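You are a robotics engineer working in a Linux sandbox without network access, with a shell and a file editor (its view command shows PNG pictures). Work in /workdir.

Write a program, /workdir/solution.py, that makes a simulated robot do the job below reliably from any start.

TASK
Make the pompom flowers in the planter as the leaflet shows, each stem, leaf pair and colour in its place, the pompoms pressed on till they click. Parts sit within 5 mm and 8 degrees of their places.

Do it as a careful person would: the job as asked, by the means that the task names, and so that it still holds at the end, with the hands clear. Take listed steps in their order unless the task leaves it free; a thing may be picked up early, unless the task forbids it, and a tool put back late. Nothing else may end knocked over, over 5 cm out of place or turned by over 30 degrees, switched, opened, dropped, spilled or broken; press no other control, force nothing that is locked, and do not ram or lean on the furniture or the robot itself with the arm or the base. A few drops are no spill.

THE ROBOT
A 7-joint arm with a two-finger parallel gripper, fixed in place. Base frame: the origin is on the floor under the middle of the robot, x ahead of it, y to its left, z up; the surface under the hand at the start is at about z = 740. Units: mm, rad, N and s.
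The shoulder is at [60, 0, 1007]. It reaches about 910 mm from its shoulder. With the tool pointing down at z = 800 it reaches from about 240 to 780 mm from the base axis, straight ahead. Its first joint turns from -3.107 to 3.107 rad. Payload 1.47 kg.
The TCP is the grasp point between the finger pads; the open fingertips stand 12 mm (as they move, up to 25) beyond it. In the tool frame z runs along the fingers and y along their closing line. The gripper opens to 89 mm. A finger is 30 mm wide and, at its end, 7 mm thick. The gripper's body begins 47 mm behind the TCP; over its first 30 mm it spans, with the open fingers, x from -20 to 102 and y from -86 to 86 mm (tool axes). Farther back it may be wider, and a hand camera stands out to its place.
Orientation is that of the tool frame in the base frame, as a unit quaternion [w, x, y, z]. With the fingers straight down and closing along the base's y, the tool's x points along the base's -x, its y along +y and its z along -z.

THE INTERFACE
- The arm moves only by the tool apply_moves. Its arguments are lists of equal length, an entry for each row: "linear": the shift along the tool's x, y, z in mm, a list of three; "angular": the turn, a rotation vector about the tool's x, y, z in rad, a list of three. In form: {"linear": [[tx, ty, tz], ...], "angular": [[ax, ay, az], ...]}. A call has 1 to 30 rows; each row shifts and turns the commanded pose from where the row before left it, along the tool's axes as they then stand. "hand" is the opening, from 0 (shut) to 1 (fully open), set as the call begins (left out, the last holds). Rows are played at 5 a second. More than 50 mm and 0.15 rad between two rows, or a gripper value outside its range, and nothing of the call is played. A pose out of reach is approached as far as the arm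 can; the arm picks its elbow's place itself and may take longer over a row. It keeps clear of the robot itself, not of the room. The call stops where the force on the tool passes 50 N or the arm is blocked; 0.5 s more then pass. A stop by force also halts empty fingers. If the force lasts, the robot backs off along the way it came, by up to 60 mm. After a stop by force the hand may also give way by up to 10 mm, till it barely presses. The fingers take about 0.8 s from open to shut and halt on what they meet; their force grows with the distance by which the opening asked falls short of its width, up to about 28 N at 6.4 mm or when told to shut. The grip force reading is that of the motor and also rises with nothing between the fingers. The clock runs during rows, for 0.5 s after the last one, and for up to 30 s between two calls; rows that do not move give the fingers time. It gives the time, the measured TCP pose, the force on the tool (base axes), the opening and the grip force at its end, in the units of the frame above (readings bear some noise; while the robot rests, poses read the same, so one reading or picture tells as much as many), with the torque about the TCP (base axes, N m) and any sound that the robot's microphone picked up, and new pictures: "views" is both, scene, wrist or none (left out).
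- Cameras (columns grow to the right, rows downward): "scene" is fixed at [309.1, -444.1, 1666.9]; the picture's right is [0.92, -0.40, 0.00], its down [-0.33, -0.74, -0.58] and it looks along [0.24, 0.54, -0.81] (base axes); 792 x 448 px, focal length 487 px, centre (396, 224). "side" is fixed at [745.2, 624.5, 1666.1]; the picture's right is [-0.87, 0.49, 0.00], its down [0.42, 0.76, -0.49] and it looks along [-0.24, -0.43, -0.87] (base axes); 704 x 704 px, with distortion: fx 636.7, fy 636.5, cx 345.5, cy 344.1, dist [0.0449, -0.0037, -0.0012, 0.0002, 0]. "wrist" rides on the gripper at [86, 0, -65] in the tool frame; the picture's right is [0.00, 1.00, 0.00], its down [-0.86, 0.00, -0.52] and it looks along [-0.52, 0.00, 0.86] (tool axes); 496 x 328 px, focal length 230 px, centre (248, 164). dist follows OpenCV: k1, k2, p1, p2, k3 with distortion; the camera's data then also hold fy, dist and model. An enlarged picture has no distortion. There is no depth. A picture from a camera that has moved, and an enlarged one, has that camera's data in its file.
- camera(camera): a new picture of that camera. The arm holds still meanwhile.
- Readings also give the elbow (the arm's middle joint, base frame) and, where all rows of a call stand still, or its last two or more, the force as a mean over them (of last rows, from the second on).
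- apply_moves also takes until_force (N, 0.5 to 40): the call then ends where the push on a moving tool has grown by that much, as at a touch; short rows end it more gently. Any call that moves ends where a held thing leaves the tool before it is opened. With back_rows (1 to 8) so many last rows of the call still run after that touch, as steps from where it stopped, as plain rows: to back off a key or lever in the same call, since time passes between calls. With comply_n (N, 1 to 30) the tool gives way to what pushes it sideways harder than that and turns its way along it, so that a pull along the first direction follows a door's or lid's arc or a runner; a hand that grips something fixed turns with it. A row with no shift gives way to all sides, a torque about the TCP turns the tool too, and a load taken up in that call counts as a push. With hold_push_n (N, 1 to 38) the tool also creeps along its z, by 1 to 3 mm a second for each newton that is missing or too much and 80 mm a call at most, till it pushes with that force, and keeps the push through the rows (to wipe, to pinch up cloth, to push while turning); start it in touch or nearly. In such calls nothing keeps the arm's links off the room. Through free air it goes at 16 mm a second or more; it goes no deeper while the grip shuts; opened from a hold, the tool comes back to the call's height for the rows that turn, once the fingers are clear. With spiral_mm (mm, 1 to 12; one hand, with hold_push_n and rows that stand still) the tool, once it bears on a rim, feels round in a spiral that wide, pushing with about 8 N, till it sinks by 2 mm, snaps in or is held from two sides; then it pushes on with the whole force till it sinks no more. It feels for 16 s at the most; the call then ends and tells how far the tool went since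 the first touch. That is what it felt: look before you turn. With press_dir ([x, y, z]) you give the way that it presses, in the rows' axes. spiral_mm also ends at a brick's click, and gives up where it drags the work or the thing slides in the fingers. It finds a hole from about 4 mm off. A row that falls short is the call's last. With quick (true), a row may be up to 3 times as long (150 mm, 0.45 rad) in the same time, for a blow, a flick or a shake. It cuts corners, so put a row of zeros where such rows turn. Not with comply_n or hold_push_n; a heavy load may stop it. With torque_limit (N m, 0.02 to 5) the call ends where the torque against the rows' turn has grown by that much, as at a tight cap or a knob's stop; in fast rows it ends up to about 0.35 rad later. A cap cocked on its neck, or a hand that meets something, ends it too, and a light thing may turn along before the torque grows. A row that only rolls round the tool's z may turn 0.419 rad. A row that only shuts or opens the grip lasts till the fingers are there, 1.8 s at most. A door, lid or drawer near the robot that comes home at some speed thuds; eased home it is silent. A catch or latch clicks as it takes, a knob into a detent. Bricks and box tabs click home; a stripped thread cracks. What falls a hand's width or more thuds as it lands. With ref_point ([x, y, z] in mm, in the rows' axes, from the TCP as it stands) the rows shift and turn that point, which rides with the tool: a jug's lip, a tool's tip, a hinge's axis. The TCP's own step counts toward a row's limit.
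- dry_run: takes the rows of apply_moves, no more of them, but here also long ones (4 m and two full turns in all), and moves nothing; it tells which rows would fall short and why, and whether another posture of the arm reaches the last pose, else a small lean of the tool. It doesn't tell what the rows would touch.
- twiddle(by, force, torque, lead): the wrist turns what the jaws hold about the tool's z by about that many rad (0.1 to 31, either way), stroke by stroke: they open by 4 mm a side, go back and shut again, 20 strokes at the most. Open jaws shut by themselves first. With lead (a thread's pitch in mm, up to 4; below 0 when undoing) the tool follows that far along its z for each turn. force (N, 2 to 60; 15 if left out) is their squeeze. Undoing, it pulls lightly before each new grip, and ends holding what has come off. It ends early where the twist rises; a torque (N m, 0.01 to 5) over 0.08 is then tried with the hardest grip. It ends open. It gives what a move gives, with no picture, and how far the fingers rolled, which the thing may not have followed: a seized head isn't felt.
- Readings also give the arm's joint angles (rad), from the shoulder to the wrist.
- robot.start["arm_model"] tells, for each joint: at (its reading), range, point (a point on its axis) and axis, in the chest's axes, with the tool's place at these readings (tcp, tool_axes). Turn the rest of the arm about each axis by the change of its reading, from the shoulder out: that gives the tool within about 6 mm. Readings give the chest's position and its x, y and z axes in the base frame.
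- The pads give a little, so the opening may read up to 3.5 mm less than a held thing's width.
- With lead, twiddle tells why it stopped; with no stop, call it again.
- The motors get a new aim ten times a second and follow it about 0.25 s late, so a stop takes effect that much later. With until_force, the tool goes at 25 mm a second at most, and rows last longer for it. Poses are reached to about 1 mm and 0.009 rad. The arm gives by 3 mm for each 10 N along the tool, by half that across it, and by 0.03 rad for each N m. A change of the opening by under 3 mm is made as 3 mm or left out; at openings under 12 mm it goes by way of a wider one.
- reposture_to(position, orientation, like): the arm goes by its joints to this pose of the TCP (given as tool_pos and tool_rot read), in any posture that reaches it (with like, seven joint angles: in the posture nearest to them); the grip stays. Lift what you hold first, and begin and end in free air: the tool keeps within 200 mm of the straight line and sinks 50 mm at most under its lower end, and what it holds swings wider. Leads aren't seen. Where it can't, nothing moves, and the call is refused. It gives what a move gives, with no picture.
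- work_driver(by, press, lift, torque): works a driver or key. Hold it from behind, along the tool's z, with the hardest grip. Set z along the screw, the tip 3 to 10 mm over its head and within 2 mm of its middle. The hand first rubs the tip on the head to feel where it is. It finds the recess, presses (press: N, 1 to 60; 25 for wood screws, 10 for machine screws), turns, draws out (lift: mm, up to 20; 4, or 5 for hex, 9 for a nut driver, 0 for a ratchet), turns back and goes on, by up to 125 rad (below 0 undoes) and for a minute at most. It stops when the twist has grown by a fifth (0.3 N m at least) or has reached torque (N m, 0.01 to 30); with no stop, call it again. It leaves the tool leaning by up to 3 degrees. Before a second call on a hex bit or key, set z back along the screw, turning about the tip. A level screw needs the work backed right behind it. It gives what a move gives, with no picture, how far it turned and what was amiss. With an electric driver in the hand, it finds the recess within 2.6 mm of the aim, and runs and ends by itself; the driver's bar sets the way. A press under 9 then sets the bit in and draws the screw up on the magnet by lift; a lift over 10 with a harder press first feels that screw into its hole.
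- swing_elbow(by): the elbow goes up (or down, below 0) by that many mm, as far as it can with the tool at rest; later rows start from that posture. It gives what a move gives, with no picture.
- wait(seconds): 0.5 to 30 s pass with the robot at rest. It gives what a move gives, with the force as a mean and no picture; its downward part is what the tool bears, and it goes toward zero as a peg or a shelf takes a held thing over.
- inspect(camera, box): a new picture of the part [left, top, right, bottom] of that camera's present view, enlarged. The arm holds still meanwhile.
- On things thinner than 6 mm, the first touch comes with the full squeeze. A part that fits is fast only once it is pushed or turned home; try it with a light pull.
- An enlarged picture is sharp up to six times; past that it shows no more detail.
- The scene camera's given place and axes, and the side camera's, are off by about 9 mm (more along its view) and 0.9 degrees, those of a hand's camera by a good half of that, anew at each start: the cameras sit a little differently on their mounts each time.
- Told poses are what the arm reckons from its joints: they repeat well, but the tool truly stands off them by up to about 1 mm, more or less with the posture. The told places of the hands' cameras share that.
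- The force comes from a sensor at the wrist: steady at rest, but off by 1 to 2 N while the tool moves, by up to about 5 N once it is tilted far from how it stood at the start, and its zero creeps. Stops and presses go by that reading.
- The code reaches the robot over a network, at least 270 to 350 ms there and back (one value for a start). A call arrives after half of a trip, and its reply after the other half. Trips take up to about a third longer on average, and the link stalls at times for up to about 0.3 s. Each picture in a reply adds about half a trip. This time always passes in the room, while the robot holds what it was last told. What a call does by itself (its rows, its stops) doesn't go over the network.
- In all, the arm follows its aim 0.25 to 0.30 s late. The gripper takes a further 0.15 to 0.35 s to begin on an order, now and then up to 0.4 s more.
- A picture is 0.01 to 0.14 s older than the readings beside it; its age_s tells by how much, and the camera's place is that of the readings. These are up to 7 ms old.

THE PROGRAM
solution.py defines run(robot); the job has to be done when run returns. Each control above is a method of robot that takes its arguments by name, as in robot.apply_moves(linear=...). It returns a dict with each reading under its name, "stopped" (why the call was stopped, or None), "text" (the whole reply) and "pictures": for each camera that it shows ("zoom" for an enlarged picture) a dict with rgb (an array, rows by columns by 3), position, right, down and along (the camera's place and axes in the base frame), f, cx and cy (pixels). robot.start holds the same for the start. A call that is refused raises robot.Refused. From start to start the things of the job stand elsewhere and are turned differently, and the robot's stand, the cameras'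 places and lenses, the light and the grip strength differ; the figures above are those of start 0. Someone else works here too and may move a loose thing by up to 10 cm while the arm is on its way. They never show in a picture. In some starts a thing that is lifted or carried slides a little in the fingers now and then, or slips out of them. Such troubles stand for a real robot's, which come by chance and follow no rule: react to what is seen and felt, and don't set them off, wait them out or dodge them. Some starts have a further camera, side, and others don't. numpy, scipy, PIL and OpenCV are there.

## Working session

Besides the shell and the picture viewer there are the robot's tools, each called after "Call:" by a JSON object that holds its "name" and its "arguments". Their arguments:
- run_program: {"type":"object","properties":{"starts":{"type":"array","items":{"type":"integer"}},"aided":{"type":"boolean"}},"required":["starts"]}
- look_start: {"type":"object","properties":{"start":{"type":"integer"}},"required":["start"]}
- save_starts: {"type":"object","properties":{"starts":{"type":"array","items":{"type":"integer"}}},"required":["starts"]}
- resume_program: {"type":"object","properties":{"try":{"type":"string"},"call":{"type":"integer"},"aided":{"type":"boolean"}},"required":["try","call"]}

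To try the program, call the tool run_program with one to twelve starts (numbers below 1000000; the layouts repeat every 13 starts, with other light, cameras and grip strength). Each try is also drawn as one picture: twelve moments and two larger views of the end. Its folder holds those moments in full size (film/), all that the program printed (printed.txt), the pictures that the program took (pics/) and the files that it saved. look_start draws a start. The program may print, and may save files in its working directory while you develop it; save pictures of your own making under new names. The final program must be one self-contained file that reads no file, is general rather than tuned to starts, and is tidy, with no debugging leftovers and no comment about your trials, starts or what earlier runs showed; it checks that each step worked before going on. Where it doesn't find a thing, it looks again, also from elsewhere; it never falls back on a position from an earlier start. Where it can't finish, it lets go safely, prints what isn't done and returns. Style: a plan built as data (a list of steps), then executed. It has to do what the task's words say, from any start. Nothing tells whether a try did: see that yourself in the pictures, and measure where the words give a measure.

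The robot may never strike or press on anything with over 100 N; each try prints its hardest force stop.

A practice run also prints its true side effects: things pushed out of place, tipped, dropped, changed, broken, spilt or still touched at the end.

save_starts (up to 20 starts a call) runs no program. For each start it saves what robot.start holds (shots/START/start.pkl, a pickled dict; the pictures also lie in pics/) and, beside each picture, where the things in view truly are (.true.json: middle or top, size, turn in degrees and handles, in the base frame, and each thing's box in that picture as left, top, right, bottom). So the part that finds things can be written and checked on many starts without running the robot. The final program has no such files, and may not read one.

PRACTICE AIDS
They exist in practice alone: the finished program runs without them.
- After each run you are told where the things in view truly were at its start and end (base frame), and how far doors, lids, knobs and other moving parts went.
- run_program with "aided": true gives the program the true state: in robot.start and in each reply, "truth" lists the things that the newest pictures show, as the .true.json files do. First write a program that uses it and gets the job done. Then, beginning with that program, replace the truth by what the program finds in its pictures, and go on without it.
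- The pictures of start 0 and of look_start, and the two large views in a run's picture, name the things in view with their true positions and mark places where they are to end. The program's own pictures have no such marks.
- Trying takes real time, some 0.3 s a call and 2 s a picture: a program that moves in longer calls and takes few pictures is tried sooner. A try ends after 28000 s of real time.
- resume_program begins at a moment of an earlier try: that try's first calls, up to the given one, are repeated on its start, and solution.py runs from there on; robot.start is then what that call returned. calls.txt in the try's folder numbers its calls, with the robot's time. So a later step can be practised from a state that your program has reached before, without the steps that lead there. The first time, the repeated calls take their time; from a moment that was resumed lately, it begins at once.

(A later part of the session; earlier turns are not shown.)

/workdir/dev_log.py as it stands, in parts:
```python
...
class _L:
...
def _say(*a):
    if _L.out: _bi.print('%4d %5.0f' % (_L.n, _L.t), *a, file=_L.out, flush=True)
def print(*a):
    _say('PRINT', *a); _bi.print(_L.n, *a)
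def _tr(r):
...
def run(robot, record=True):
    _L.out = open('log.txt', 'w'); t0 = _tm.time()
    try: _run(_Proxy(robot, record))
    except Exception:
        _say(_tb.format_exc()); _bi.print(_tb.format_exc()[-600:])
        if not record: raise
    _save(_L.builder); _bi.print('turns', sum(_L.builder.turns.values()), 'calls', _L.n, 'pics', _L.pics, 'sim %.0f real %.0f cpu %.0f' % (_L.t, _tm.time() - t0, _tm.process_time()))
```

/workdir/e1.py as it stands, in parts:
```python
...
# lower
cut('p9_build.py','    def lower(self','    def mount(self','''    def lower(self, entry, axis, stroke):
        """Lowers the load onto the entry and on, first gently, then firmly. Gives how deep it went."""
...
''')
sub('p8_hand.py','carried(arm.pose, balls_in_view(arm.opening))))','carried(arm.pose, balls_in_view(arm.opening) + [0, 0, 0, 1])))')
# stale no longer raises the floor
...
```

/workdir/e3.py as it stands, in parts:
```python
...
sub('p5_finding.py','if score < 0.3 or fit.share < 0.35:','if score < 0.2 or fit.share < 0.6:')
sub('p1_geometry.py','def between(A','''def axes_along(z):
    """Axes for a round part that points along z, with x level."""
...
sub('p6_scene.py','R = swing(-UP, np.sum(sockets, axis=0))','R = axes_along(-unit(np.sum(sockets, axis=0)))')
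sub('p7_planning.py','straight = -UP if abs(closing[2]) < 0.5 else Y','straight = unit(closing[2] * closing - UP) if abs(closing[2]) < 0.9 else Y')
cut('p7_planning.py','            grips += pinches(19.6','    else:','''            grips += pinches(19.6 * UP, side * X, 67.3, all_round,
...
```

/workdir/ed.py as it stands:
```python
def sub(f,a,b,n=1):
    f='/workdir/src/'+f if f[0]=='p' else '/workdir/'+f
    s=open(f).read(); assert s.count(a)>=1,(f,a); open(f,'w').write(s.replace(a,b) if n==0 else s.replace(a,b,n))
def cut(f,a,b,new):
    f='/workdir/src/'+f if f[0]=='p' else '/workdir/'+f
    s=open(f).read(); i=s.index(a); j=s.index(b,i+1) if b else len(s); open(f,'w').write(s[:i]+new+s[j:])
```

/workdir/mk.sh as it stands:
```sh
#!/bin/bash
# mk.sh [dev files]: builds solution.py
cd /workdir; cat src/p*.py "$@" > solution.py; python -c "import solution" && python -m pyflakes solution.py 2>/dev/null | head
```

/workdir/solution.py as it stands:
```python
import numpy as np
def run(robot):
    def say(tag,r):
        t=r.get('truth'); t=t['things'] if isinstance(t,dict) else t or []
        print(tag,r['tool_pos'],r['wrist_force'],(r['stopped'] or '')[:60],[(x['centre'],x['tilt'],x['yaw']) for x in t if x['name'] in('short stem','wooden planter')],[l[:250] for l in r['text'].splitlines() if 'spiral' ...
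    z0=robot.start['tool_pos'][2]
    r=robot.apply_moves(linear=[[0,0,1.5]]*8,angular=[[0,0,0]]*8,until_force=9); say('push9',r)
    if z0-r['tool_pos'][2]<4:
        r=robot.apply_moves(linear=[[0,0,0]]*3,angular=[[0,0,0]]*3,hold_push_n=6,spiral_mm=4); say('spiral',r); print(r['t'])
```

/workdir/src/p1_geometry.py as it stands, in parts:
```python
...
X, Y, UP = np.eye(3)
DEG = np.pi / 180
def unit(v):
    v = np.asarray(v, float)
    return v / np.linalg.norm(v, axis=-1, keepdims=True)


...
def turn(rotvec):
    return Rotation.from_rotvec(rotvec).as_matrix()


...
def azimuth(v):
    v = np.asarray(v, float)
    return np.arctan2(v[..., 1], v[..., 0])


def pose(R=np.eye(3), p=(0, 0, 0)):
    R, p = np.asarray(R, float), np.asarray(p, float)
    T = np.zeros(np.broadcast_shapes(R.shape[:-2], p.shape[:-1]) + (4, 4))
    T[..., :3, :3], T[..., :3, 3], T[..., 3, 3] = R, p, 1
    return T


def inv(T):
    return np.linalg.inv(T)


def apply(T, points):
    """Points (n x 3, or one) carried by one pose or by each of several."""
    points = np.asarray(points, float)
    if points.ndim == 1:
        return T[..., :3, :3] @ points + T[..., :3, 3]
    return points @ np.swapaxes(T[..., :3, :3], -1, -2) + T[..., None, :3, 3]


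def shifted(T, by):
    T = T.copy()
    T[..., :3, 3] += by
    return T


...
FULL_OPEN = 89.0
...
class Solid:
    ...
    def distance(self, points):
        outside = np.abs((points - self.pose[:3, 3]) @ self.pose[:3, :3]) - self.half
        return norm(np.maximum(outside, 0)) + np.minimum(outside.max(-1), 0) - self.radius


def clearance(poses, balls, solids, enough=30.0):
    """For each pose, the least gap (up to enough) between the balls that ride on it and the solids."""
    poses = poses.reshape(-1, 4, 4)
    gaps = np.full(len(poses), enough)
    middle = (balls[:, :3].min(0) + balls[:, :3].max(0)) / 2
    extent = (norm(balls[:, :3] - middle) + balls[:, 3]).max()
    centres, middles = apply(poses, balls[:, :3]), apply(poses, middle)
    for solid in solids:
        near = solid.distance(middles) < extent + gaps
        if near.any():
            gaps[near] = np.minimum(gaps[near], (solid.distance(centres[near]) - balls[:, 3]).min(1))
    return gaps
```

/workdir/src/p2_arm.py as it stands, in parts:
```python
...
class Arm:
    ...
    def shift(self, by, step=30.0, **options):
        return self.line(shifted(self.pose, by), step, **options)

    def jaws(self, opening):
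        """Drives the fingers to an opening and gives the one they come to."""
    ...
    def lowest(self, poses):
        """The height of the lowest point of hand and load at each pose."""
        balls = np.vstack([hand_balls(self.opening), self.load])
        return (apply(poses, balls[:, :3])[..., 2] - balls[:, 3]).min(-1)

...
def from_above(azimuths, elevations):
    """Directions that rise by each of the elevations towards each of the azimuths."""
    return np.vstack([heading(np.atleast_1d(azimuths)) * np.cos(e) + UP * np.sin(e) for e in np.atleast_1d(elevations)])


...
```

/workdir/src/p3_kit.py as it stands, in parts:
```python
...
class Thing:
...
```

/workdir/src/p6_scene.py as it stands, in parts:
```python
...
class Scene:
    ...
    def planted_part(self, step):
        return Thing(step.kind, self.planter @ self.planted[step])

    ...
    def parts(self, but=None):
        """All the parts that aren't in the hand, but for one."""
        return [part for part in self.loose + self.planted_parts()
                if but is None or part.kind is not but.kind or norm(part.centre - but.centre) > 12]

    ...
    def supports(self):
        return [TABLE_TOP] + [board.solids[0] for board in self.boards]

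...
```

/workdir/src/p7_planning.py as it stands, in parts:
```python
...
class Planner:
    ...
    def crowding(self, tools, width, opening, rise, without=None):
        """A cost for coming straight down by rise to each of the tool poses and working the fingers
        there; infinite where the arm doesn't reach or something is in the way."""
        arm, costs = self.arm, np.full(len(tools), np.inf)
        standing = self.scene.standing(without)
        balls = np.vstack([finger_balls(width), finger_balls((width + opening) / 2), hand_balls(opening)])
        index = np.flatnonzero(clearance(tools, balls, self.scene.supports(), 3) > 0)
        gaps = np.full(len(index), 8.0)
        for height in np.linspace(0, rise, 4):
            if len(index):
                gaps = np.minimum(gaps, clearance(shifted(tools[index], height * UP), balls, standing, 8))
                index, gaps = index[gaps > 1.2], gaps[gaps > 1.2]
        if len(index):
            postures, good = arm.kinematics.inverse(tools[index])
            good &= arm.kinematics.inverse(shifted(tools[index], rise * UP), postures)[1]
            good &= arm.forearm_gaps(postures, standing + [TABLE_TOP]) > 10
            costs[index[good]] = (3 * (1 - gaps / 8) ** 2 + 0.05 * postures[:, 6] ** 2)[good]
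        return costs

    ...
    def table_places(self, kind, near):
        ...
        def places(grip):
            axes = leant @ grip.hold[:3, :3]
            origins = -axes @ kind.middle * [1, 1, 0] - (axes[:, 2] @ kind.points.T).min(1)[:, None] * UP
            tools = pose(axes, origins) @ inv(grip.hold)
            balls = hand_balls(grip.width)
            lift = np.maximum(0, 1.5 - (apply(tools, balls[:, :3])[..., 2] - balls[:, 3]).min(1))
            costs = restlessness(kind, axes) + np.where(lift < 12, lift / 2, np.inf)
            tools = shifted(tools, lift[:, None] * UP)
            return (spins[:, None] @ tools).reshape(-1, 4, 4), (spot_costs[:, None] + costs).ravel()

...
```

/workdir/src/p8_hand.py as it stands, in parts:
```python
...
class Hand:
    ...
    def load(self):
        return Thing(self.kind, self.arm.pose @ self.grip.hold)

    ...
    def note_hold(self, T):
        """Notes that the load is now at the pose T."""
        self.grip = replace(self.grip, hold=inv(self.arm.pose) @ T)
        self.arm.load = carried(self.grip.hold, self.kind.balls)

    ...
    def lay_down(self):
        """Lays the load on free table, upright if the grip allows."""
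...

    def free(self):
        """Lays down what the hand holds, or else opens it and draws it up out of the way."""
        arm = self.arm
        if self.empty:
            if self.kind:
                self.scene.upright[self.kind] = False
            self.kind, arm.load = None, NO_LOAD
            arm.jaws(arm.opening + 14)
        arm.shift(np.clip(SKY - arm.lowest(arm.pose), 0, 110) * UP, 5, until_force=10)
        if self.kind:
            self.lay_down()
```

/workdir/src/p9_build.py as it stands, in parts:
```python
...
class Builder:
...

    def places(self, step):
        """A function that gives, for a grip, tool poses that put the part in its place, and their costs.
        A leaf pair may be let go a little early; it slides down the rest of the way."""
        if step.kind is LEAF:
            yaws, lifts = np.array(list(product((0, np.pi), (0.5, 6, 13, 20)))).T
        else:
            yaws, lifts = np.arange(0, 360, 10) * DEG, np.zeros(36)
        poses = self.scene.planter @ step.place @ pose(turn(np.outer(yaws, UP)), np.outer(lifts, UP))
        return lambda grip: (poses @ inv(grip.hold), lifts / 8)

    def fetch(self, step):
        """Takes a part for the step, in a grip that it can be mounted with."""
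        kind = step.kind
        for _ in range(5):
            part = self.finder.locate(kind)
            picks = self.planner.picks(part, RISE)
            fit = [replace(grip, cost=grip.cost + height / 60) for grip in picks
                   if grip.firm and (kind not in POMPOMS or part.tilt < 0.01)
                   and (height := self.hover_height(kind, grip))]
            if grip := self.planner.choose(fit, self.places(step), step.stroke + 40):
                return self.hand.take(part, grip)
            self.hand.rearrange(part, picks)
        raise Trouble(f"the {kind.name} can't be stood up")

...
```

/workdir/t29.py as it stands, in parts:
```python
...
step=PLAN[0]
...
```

```bash
cd /workdir && cat > e4.py <<'E'
from ed import *
sub('p1_geometry.py','gaps = np.full(len(poses), enough)','gaps = np.full(len(poses), float(enough))')
cut('p7_planning.py','        index = np.flatnonzero(clearance(tools, balls, self.scene.supports','        for height in','''        ground = clearance(tools, balls, self.scene.supports(), 2)
        index = np.flatnonzero(ground > 0.2)
        gaps = 3 + 2.5 * ground[index]
''')
sub('p7_planning.py','''                gaps = np.minimum(gaps, clearance(shifted(tools[index], height * UP), balls, standing, 8))
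                index, gaps = index[gaps > 1.2], gaps[gaps > 1.2]''','''                gaps = np.minimum(gaps, clearance(shifted(tools[index], height * UP), balls, standing, 8))
                index, gaps = index[gaps > 1.5], gaps[gaps > 1.5]''')
# view onto the stem's end
cut('p9_build.py','    def places(self','    def fetch','''    def camouflage(self, step):
        """For each 10 degrees of the camera's bearing, a cost for green behind the end of the step's stem."""
        scene = self.scene
        if step.kind in STEMS:
            return np.zeros(36)
        stem = scene.planted_part(step.stem)
        ways = from_above(np.arange(0, 360, 10) * DEG, np.array([48, 57, 66]) * DEG)
        behind = apply(stem.pose, stem.kind.length * UP) - np.multiply.outer(np.arange(20, 140, 4), ways)
        gaps = [part.distance(behind).min(0) for part in scene.parts(but=stem) if part.kind not in POMPOMS]
        return np.clip(1 - np.min(gaps + [np.full(len(ways), 12)], 0) / 12, 0, 1).reshape(3, 36).sum(0)

    def places(self, step):
        """A function that gives, for a grip, tool poses that put the part in its place, and their costs.
        A leaf pair may be let go a little early; it slides down the rest of the way."""
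        if step.kind is LEAF:
            yaws, lifts = np.array(list(product((0, np.pi), (0.5, 6, 13, 20)))).T
        else:
            yaws, lifts = np.arange(0, 360, 10) * DEG, np.zeros(36)
        poses = self.scene.planter @ step.place @ pose(turn(np.outer(yaws, UP)), np.outer(lifts, UP))
        camouflage = self.camouflage(step)

        def places(grip):
            tools = poses @ inv(grip.hold)
            return tools, lifts / 8 + camouflage[np.round(azimuth(tools[:, :3, 0]) / (10 * DEG)).astype(int)]

        return places

''')
cut('p8_hand.py','    def free(self',None,'''    def free(self):
        """Draws the hand up out of the way, lays down what it holds, and opens it."""
        arm, kind = self.arm, self.kind
        if self.empty:
            self.kind, arm.load = None, NO_LOAD
            arm.jaws(arm.opening + 14)
        arm.shift(np.clip(SKY - arm.lowest(arm.pose), 0, 110) * UP, 5, until_force=10)
        if self.kind in POMPOMS:    # laid down askew, it shows where its socket truly is
            self.note_hold(self.load.pose @ pose(turn(self.grip.hold[1, :3] * 50 * DEG)))
        if self.kind:
            self.lay_down()
        self.scene.upright[kind] = False
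        arm.shift(np.clip(SKY - arm.lowest(arm.pose), 0, 250) * UP, until_force=10)
        arm.jaws(FULL_OPEN)
''')
E
python e4.py; python t29.py | cut -c1-170
```

```text
[('short stem', array([ 334.14, -384.15,  744.9 ]), array([-0.87, -0.5 , -0.02]))]
[('short stem', array([ 335.21, -384.34,  744.91]), array([-0.86, -0.51, -0.03]))]
[('short stem', array([ 334.41, -385.37,  744.89]), array([-0.86, -0.5 , -0.02]))]
stem [334, -384] 0 picks 6 fit 3 w8 o25 c5.3 at [20.65  0.   78.32] ax [-0.5  -0.   -0.87] 0.1s
stem [334, -384] 60 picks 6 fit 3 w8 o25 c5.3 at [20.65  0.   78.32] ax [-0.5  -0.   -0.87] 0.1s
stem [334, -384] 120 picks 1 fit 0 None -> rearr w8 o25 c1.0 at [65.3  -0.   21.77] ax [-1. -0. -0.] c0.0 tilt 90 at [325.  365.  744.9] low 740.0 0.2s
stem [334, -384] 200 picks 6 fit 3 w8 o25 c5.3 at [20.65  0.   78.32] ax [-0.5  -0.   -0.87] 0.1s
leaf 89 [334, -384] 0 Traceback (most recent call last):
  File "/workdir/t29.py", line 24, in <module>
    T=pose(turn(yaw*DEG*UP)@turn(tilt*DEG*X));p=Thing(LEAF,T);p=Thing(LEAF,shifted(T,np.r_[spot-p.centre[:2],740-p.points[:,2].min()]));print('leaf',tilt,spot,yaw,end=' ');plan(p,PLAN[5])
                                                                                                                                                                            ~~~~^^^^^^^^^^^
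  File "/workdir/t29.py", line 12, in plan
    g=b.planner.choose(fit,b.places(step),step.stroke+40);s='picks %d fit %d %s'%(len(picks),len(fit),d(g))
                           ~~~~~~~~^^^^^^
  File "/workdir/src/p9_build.py", line 92, in places
    camouflage = self.camouflage(step)
  File "/workdir/src/p9_build.py", line 78, in camouflage
    stem = scene.planted_part(step.stem)
  File "/workdir/src/p6_scene.py", line 25, in planted_part
    return Thing(step.kind, self.planter @ self.planted[step])
                                           ~~~~~~~~~~~~^^^^^^
KeyError: Step(kind=Kind(name='medium stem', solids=[Solid(pose=array([[ 1.  ,  0.  ,  0.  ,  0.  ],
       [ 0.  ,  1.  ,  0.  ,  0.  ],
       [ 0.  ,  0.  ,  1.  , 30.75],
       [ 0.  ,  0.  ,  0.  ,  1.  ]]), half=(0, 0, 25.75), radius=5), Solid(pose=array([[ 1. ,  0. ,  0. ,  0. ],
       [ 0. ,  1. ,  0. ,  0. ],
       [ 0. ,  0. ,  1. , 88.9],
       [ 0. ,  0. ,  0. ,  1. ]]), half=(0, 0, 30.4), radius=4)], pieces=[array([[ 4.  ,  0.  ,  0.  ],
       [ 3.86,  1.04,  0.  ],
       [ 3.46,  2.  ,  0.  ],
       [ 2.83,  2.83,  0.  ],
       [ 2.  ,  3.46,  0.  ],
       [ 1.04,  3.86,  0.  ],
       [ 0.  ,  4.  ,  0.  ],
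       [-1.04,  3.86,  0.  ],
       [-2.  ,  3.46,  0.  ],
       [-2.83,  2.83,  0.  ],
       [-3.46,  2.  ,  0.  ],
       [-3.86,  1.04,  0.  ],
       [-4.  ,  0.  ,  0.  ],
       [-3.86, -1.04,  0.  ],
       [-3.46, -2.  ,  0.  ],
       [-2.83, -2.83,  0.  ],
       [-2.  , -3.46,  0.  ],
       [-1.04, -3.86,  0.  ],
       [-0.  , -4.  ,  0.  ],
       [ 1.04, -3.86,  0.  ],
       [ 2.  , -3.46,  0.  ],
       [ 2.83, -2.83,  0.  ],
       [ 3.46, -2.  ,  0.  ],
       [ 3.86, -1.04,  0.  ],
       [ 4.9 ,  0.  ,  0.9 ],
       [ 4.73,  1.27,  0.9 ],
       [ 4.24,  2.45,  0.9 ],
       [ 3.46,  3.46,  0.9 ],
       [ 2.45,  4.24,  0.9 ],
       [ 1.27,  4.73,  0.9 ],
       [ 0.  ,  4.9 ,  0.9 ],
       [-1.27,  4.73,  0.9 ],
       [-2.45,  4.24,  0.9 ],
       [-3.46,  3.46,  0.9 ],
       [-4.24,  2.45,  0.9 ],
       [-4.73,  1.27,  0.9 ],
       [-4.9 ,  0.  ,  0.9 ],
       [-4.73, -1.27,  0.9 ],
       [-4.24, -2.45,  0.9 ],
       [-3.46, -3.46,  0.9 ],
       [-2.45, -4.24,  0.9 ],
       [-1.27, -4.73,  0.9 ],
       [-0.  , -4.9 ,  0.9 ],
       [ 1.27, -4.73,  0.9 ],
       [ 2.45, -4.24,  0.9 ],
       [ 3.46, -3.46,  0.9 ],
       [ 4.24, -2.45,  0.9 ],
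       [ 4.73, -1.27,  0.9 ],
       [ 4.9 ,  0.  , 58.5 ],
       [ 4.73,  1.27, 58.5 ],
       [ 4.24,  2.45, 58.5 ],
       [ 3.46,  3.46, 58.5 ],
       [ 2.45,  4.24, 58.5 ],
       [ 1.27,  4.73, 58.5 ],
       [ 0.  ,  4.9 , 58.5 ],
       [-1.27,  4.73, 58.5 ],
       [-2.45,  4.24, 58.5 ],
       [-3.46,  3.46, 58.5 ],
       [-4.24,  2.45, 58.5 ],
       [-4.73,  1.27, 58.5 ],
       [-4.9 ,  0.  , 58.5 ],
       [-4.73, -1.27, 58.5 ],
       [-4.24, -2.45, 58.5 ],
       [-3.46, -3.46, 58.5 ],
       [-2.45, -4.24, 58.5 ],
       [-1.27, -4.73, 58.5 ],
       [-0.  , -4.9 , 58.5 ],
       [ 1.27, -4.73, 58.5 ],
       [ 2.45, -4.24, 58.5 ],
       [ 3.46, -3.46, 58.5 ],
       [ 4.24, -2.45, 58.5 ],
       [ 4.73, -1.27, 58.5 ]]), array([[  3.9 ,   0.  ,  58.5 ],
       [  3.77,   1.01,  58.5 ],
       [  3.38,   1.95,  58.5 ],
       [  2.76,   2.76,  58.5 ],
       [  1.95,   3.38,  58.5 ],
       [  1.01,   3.77,  58.5 ],
       [  0.  ,   3.9 ,  58.5 ],
       [ -1.01,   3.77,  58.5 ],
       [ -1.95,   3.38,  58.5 ],
       [ -2.76,   2.76,  58.5 ],
       [ -3.38,   1.95,  58.5 ],
       [ -3.77,   1.01,  58.5 ],
       [ -3.9 ,   0.  ,  58.5 ],
       [ -3.77,  -1.01,  58.5 ],
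       [ -3.38,  -1.95,  58.5 ],
       [ -2.76,  -2.76,  58.5 ],
       [ -1.95,  -3.38,  58.5 ],
       [ -1.01,  -3.77,  58.5 ],
       [ -0.  ,  -3.9 ,  58.5 ],
       [  1.01,  -3.77,  58.5 ],
       [  1.95,  -3.38,  58.5 ],
       [  2.76,  -2.76,  58.5 ],
       [  3.38,  -1.95,  58.5 ],
       [  3.77,  -1.01,  58.5 ],
       [  3.9 ,   0.  , 108.6 ],
       [  3.77,   1.01, 108.6 ],
       [  3.38,   1.95, 108.6 ],
       [  2.76,   2.76, 108.6 ],
       [  1.95,   3.38, 108.6 ],
       [  1.01,   3.77, 108.6 ],
       [  0.  ,   3.9 , 108.6 ],
       [ -1.01,   3.77, 108.6 ],
       [ -1.95,   3.38, 108.6 ],
       [ -2.76,   2.76, 108.6 ],
       [ -3.38,   1.95, 108.6 ],
       [ -3.77,   1.01, 108.6 ],
       [ -3.9 ,   0.  , 108.6 ],
       [ -3.77,  -1.01, 108.6 ],
       [ -3.38,  -1.95, 108.6 ],
       [ -2.76,  -2.76, 108.6 ],
       [ -1.95,  -3.38, 108.6 ],
       [ -1.01,  -3.77, 108.6 ],
       [ -0.  ,  -3.9 , 108.6 ],
       [  1.01,  -3.77, 108.6 ],
       [  1.95,  -3.38, 108.6 ],
       [  2.76,  -2.76, 108.6 ],
       [  3.38,  -1.95, 108.6 ],
       [  3.77,  -1.01, 108.6 ]]), array([[  2.95,   0.  , 108.6 ],
       [  2.85,   0.76, 108.6 ],
       [  2.55,   1.47, 108.6 ],
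       [  2.09,   2.09, 108.6 ],
       [  1.48,   2.55, 108.6 ],
       [  0.76,   2.85, 108.6 ],
       [  0.  ,   2.95, 108.6 ],
       [ -0.76,   2.85, 108.6 ],
       [ -1.47,   2.55, 108.6 ],
       [ -2.09,   2.09, 108.6 ],
       [ -2.55,   1.47, 108.6 ],
       [ -2.85,   0.76, 108.6 ],
       [ -2.95,   0.  , 108.6 ],
       [ -2.85,  -0.76, 108.6 ],
       [ -2.55,  -1.48, 108.6 ],
       [ -2.09,  -2.09, 108.6 ],
       [ -1.48,  -2.55, 108.6 ],
       [ -0.76,  -2.85, 108.6 ],
       [ -0.  ,  -2.95, 108.6 ],
       [  0.76,  -2.85, 108.6 ],
       [  1.48,  -2.55, 108.6 ],
       [  2.09,  -2.09, 108.6 ],
       [  2.55,  -1.48, 108.6 ],
       [  2.85,  -0.76, 108.6 ],
       [  2.95,   0.  , 121.1 ],
       [  2.85,   0.76, 121.1 ],
       [  2.55,   1.47, 121.1 ],
       [  2.09,   2.09, 121.1 ],
       [  1.48,   2.55, 121.1 ],
       [  0.76,   2.85, 121.1 ],
       [  0.  ,   2.95, 121.1 ],
       [ -0.76,   2.85, 121.1 ],
       [ -1.47,   2.55, 121.1 ],
       [ -2.09,   2.09, 121.1 ],
       [ -2.55,   1.47, 121.1 ],
       [ -2.85,   0.76, 121.1 ],
       [ -2.95,   0.  , 121.1 ],
       [ -2.85,  -0.76, 121.1 ],
       [ -2.55,  -1.48, 121.1 ],
       [ -2.09,  -2.09, 121.1 ],
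       [ -1.48,  -2.55, 121.1 ],
       [ -0.76,  -2.85, 121.1 ],
       [ -0.  ,  -2.95, 121.1 ],
       [  0.76,  -2.85, 121.1 ],
       [  1.48,  -2.55, 121.1 ],
       [  2.09,  -2.09, 121.1 ],
       [  2.55,  -1.48, 121.1 ],
       [  2.85,  -0.76, 121.1 ],
       [  1.8 ,   0.  , 122.3 ],
       [  1.74,   0.47, 122.3 ],
       [  1.56,   0.9 , 122.3 ],
       [  1.27,   1.27, 122.3 ],
       [  0.9 ,   1.56, 122.3 ],
       [  0.47,   1.74, 122.3 ],
       [  0.  ,   1.8 , 122.3 ],
       [ -0.47,   1.74, 122.3 ],
       [ -0.9 ,   1.56, 122.3 ],
       [ -1.27,   1.27, 122.3 ],
       [ -1.56,   0.9 , 122.3 ],
       [ -1.74,   0.47, 122.3 ],
       [ -1.8 ,   0.  , 122.3 ],
       [ -1.74,  -0.47, 122.3 ],
       [ -1.56,  -0.9 , 122.3 ],
       [ -1.27,  -1.27, 122.3 ],
       [ -0.9 ,  -1.56, 122.3 ],
       [ -0.47,  -1.74, 122.3 ],
       [ -0.  ,  -1.8 , 122.3 ],
       [  0.47,  -1.74, 122.3 ],
       [  0.9 ,  -1.56, 122.3 ],
       [  1.27,  -1.27, 122.3 ],
       [  1.56,  -0.9 , 122.3 ],
       [  1.74,  -0.47, 122.3 ]])], balls=array([[  0.  ,   0.  ,   5.  ,   5.  ],
       [  0.  ,   0.  ,  10.96,   5.  ],
       [  0.  ,   0.  ,  16.93,   5.  ],
       [  0.  ,   0.  ,  22.89,   5.  ],
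       [  0.  ,   0.  ,  28.85,   5.  ],
       [  0.  ,   0.  ,  34.82,   5.  ],
       [  0.  ,   0.  ,  40.78,   5.  ],
       [  0.  ,   0.  ,  46.74,   5.  ],
       [  0.  ,   0.  ,  52.71,   5.  ],
       [  0.  ,   0.  ,  58.67,   5.  ],
       [  0.  ,   0.  ,  64.63,   5.  ],
       [  0.  ,   0.  ,  70.59,   5.  ],
       [  0.  ,   0.  ,  76.56,   5.  ],
       [  0.  ,   0.  ,  82.52,   5.  ],
       [  0.  ,   0.  ,  88.48,   5.  ],
       [  0.  ,   0.  ,  94.45,   5.  ],
       [  0.  ,   0.  , 100.41,   5.  ],
       [  0.  ,   0.  , 106.37,   5.  ],
       [  0.  ,   0.  , 112.34,   5.  ],
       [  0.  ,   0.  , 118.3 ,   5.  ]]), length=122.3, shoulder=58.5), hole=-2, yaw=0.0)
```

```bash
cd /workdir && cat > e5.py <<'E'
from ed import *
sub('p9_build.py','''        if step.kind in STEMS:
            return np.zeros(36)
        stem = scene.planted_part(step.stem)
''','''        if step.kind not in POMPOMS:
            return np.zeros(36)
        stem = Thing(step.stem.kind, scene.planter @ step.stem.place)
''')
E
python e5.py; python t29.py 2>&1| cut -c1-170 | head -40 | grep stem
./mk.sh dev_log.py dev_leaflet.py; cat dev_leaflet.py
```

```text
[('short stem', array([ 334.14, -384.15,  744.9 ]), array([-0.87, -0.5 , -0.02]))]
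[('short stem', array([ 335.21, -384.34,  744.91]), array([-0.86, -0.51, -0.03]))]
[('short stem', array([ 334.41, -385.37,  744.89]), array([-0.86, -0.5 , -0.02]))]
stem [334, -384] 0 picks 6 fit 3 w8 o25 c5.3 at [20.65  0.   78.32] ax [-0.5  -0.   -0.87] 0.1s
stem [334, -384] 60 picks 6 fit 3 w8 o25 c5.3 at [20.65  0.   78.32] ax [-0.5  -0.   -0.87] 0.1s
stem [334, -384] 120 picks 1 fit 0 None -> rearr w8 o25 c1.0 at [65.3  -0.   21.77] ax [-1. -0. -0.] c0.0 tilt 90 at [325.  365.  744.9] low 740.0 0.1s
stem [334, -384] 200 picks 6 fit 3 w8 o25 c5.3 at [20.65  0.   78.32] ax [-0.5  -0.   -0.87] 0.1s
stem [420, 150] 0 picks 3 fit 0 None -> rearr w8 o25 c1.0 at [-65.3    0.    21.77] ax [ 1.  0. -0.] c0.0 tilt 90 at [325.  365.  744.9] low 740.0 0.2s
stem [420, 150] 60 picks 2 fit 0 None -> rearr w8 o25 c1.0 at [-65.3    0.    21.77] ax [ 1.  0. -0.] c0.0 tilt 90 at [325.  365.  744.9] low 740.0 0.2s
stem [420, 150] 120 picks 6 fit 3 w8 o25 c5.3 at [20.65  0.   78.32] ax [-0.5  -0.   -0.87] 0.1s
stem [420, 150] 200 picks 1 fit 0 None -> rearr w8 o25 c1.0 at [65.3  -0.   21.77] ax [-1. -0. -0.] c0.0 tilt 90 at [325.  365.  744.9] low 740.0 0.2s
stem [760, 0] 0 picks 0 fit 0 None 0.0s
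stem [760, 0] 60 picks 1 fit 0 None -> rearr w8 o17 c4.2 at [65.3  -0.   21.77] ax [-1. -0. -0.] c0.0 tilt 90 at [325.  365.  744.9] low 740.0 0.1s
stem [760, 0] 120 picks 6 fit 3 w8 o25 c5.2 at [20.65  0.   78.32] ax [-0.5  -0.   -0.87] 0.1s
stem [760, 0] 200 picks 3 fit 2 w8 o25 c5.2 at [34.17  0.   67.95] ax [-0.71  0.   -0.71] 0.1s
_chart = Finder.chart
def _ch(self, views):
    _chart(self, views)
    if self.scene.planter is not None and self.scene.leaflet and not hasattr(self, 'shot'):
        self.shot = 1; T = self.scene.leaflet[0].pose; c = apply(T, [18, -100, 35])
        places = c + np.vstack([d * from_above(azimuth(-T[:3, 0]) + np.array([-.4, 0, .4]), [.8, .95]) for d in (330, 380)])
        v = self.eye.look(c, 75, places); _say('LEAFLET', _d(v))
Finder.chart = _ch
```

```bash
cd /workdir && cat > e6.py <<'E'
from ed import *
sub('p7_planning.py','''            tools = shifted(tools, lift[:, None] * UP)
            return (spins[:, None] @ tools).reshape(-1, 4, 4), (spot_costs[:, None] + costs).ravel()''','''            tools = (spins[:, None] @ shifted(tools, lift[:, None] * UP)).reshape(-1, 4, 4)
            # What is left lying should point across the arm, as the hand leans farthest that way.
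            along = np.sum((tools @ grip.hold)[:, :2, 2] * unit(tools[:, :2, 3]), 1)
            return tools, (spot_costs[:, None] + costs).ravel() + 4 * along ** 2''')
E
python e6.py; python t29.py 2>&1| cut -c1-170 | sed -n 4,14p;  ./mk.sh dev_log.py dev_leaflet.py; nproc; free -g | head -2
```

```text
stem [334, -384] 0 picks 6 fit 3 w8 o25 c5.3 at [20.65  0.   78.32] ax [-0.5  -0.   -0.87] 0.1s
stem [334, -384] 60 picks 6 fit 3 w8 o25 c5.3 at [20.65  0.   78.32] ax [-0.5  -0.   -0.87] 0.1s
stem [334, -384] 120 picks 1 fit 0 None -> rearr w8 o25 c1.0 at [65.3  -0.   21.77] ax [-1. -0. -0.] c0.2 tilt 90 at [325.  365.  744.9] low 740.0 0.2s
stem [334, -384] 200 picks 6 fit 3 w8 o25 c5.3 at [20.65  0.   78.32] ax [-0.5  -0.   -0.87] 0.1s
leaf 89 [334, -384] 0 picks 40 fit 0 None -> rearr w67 o84 c2.7 at [-6.97 -0.   23.97] ax [ 0.87 -0.   -0.5 ] c3.4 tilt 15 at [325.   365.   753.81] low 741.9 0.3s
leaf 89 [334, -384] 90 picks 46 fit 0 None -> rearr w67 o84 c4.0 at [-0.2   0.   31.14] ax [-0.5   0.   -0.87] c0.7 tilt 8 at [325.   365.   751.27] low 740.0 0.3s
leaf 89 [334, -384] 200 picks 25 fit 0 None -> rearr w67 o84 c2.4 at [ 6.97  0.   23.97] ax [-0.87  0.   -0.5 ] c3.7 tilt 22 at [325.   365.   752.33] low 740.0 0.3s
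leaf 139 [334, -384] 0 picks 12 fit 0 None -> rearr w20 o37 c2.0 at [-1.28 -4.95 14.21] ax [0.18 0.71 0.68] c16.7 tilt 101 at [325.   365.   774.03] low 740.0 0.2s
leaf 139 [334, -384] 90 picks 12 fit 0 None -> rearr w20 o37 c2.0 at [-1.28  4.95 14.21] ax [ 0.18 -0.71  0.68] c16.6 tilt 101 at [325.   365.   774.03] low 740.0 0.2s
leaf 139 [334, -384] 200 picks 12 fit 0 None -> rearr w20 o37 c2.0 at [-1.28  4.95 14.21] ax [ 0.18 -0.71  0.68] c16.6 tilt 101 at [325.   365.   774.03] low 740.0 0.2s
stem [420, 150] 0 picks 3 fit 0 None -> rearr w8 o25 c1.0 at [-65.3    0.    21.77] ax [ 1.  0. -0.] c0.3 tilt 90 at [325.  365.  744.9] low 740.0 0.2s
2
               total        used        free      shared  buff/cache   available
Mem:               3           0           3           0           0           3
```

```bash
cd /workdir && python - <<'E'
from ed import *
sub('dev_log.py',"""    _say('PRINT', *a); _bi.print(_L.n, *a)""","""    _say('PRINT', *a); _bi.print(_L.n, *a); _L.said = getattr(_L, 'said', 0) + 1
    if _L.said > 5 or _L.n > 1700: raise RuntimeError('dev abort')""")
sub('dev_log.py',"_bi.print(_tb.format_exc()[-600:])","_bi.print(_tb.format_exc()[-300:] if 'dev abort' not in _tb.format_exc() else 'dev abort')")
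E
./mk.sh dev_log.py dev_leaflet.py
```

```text
(no output)
```

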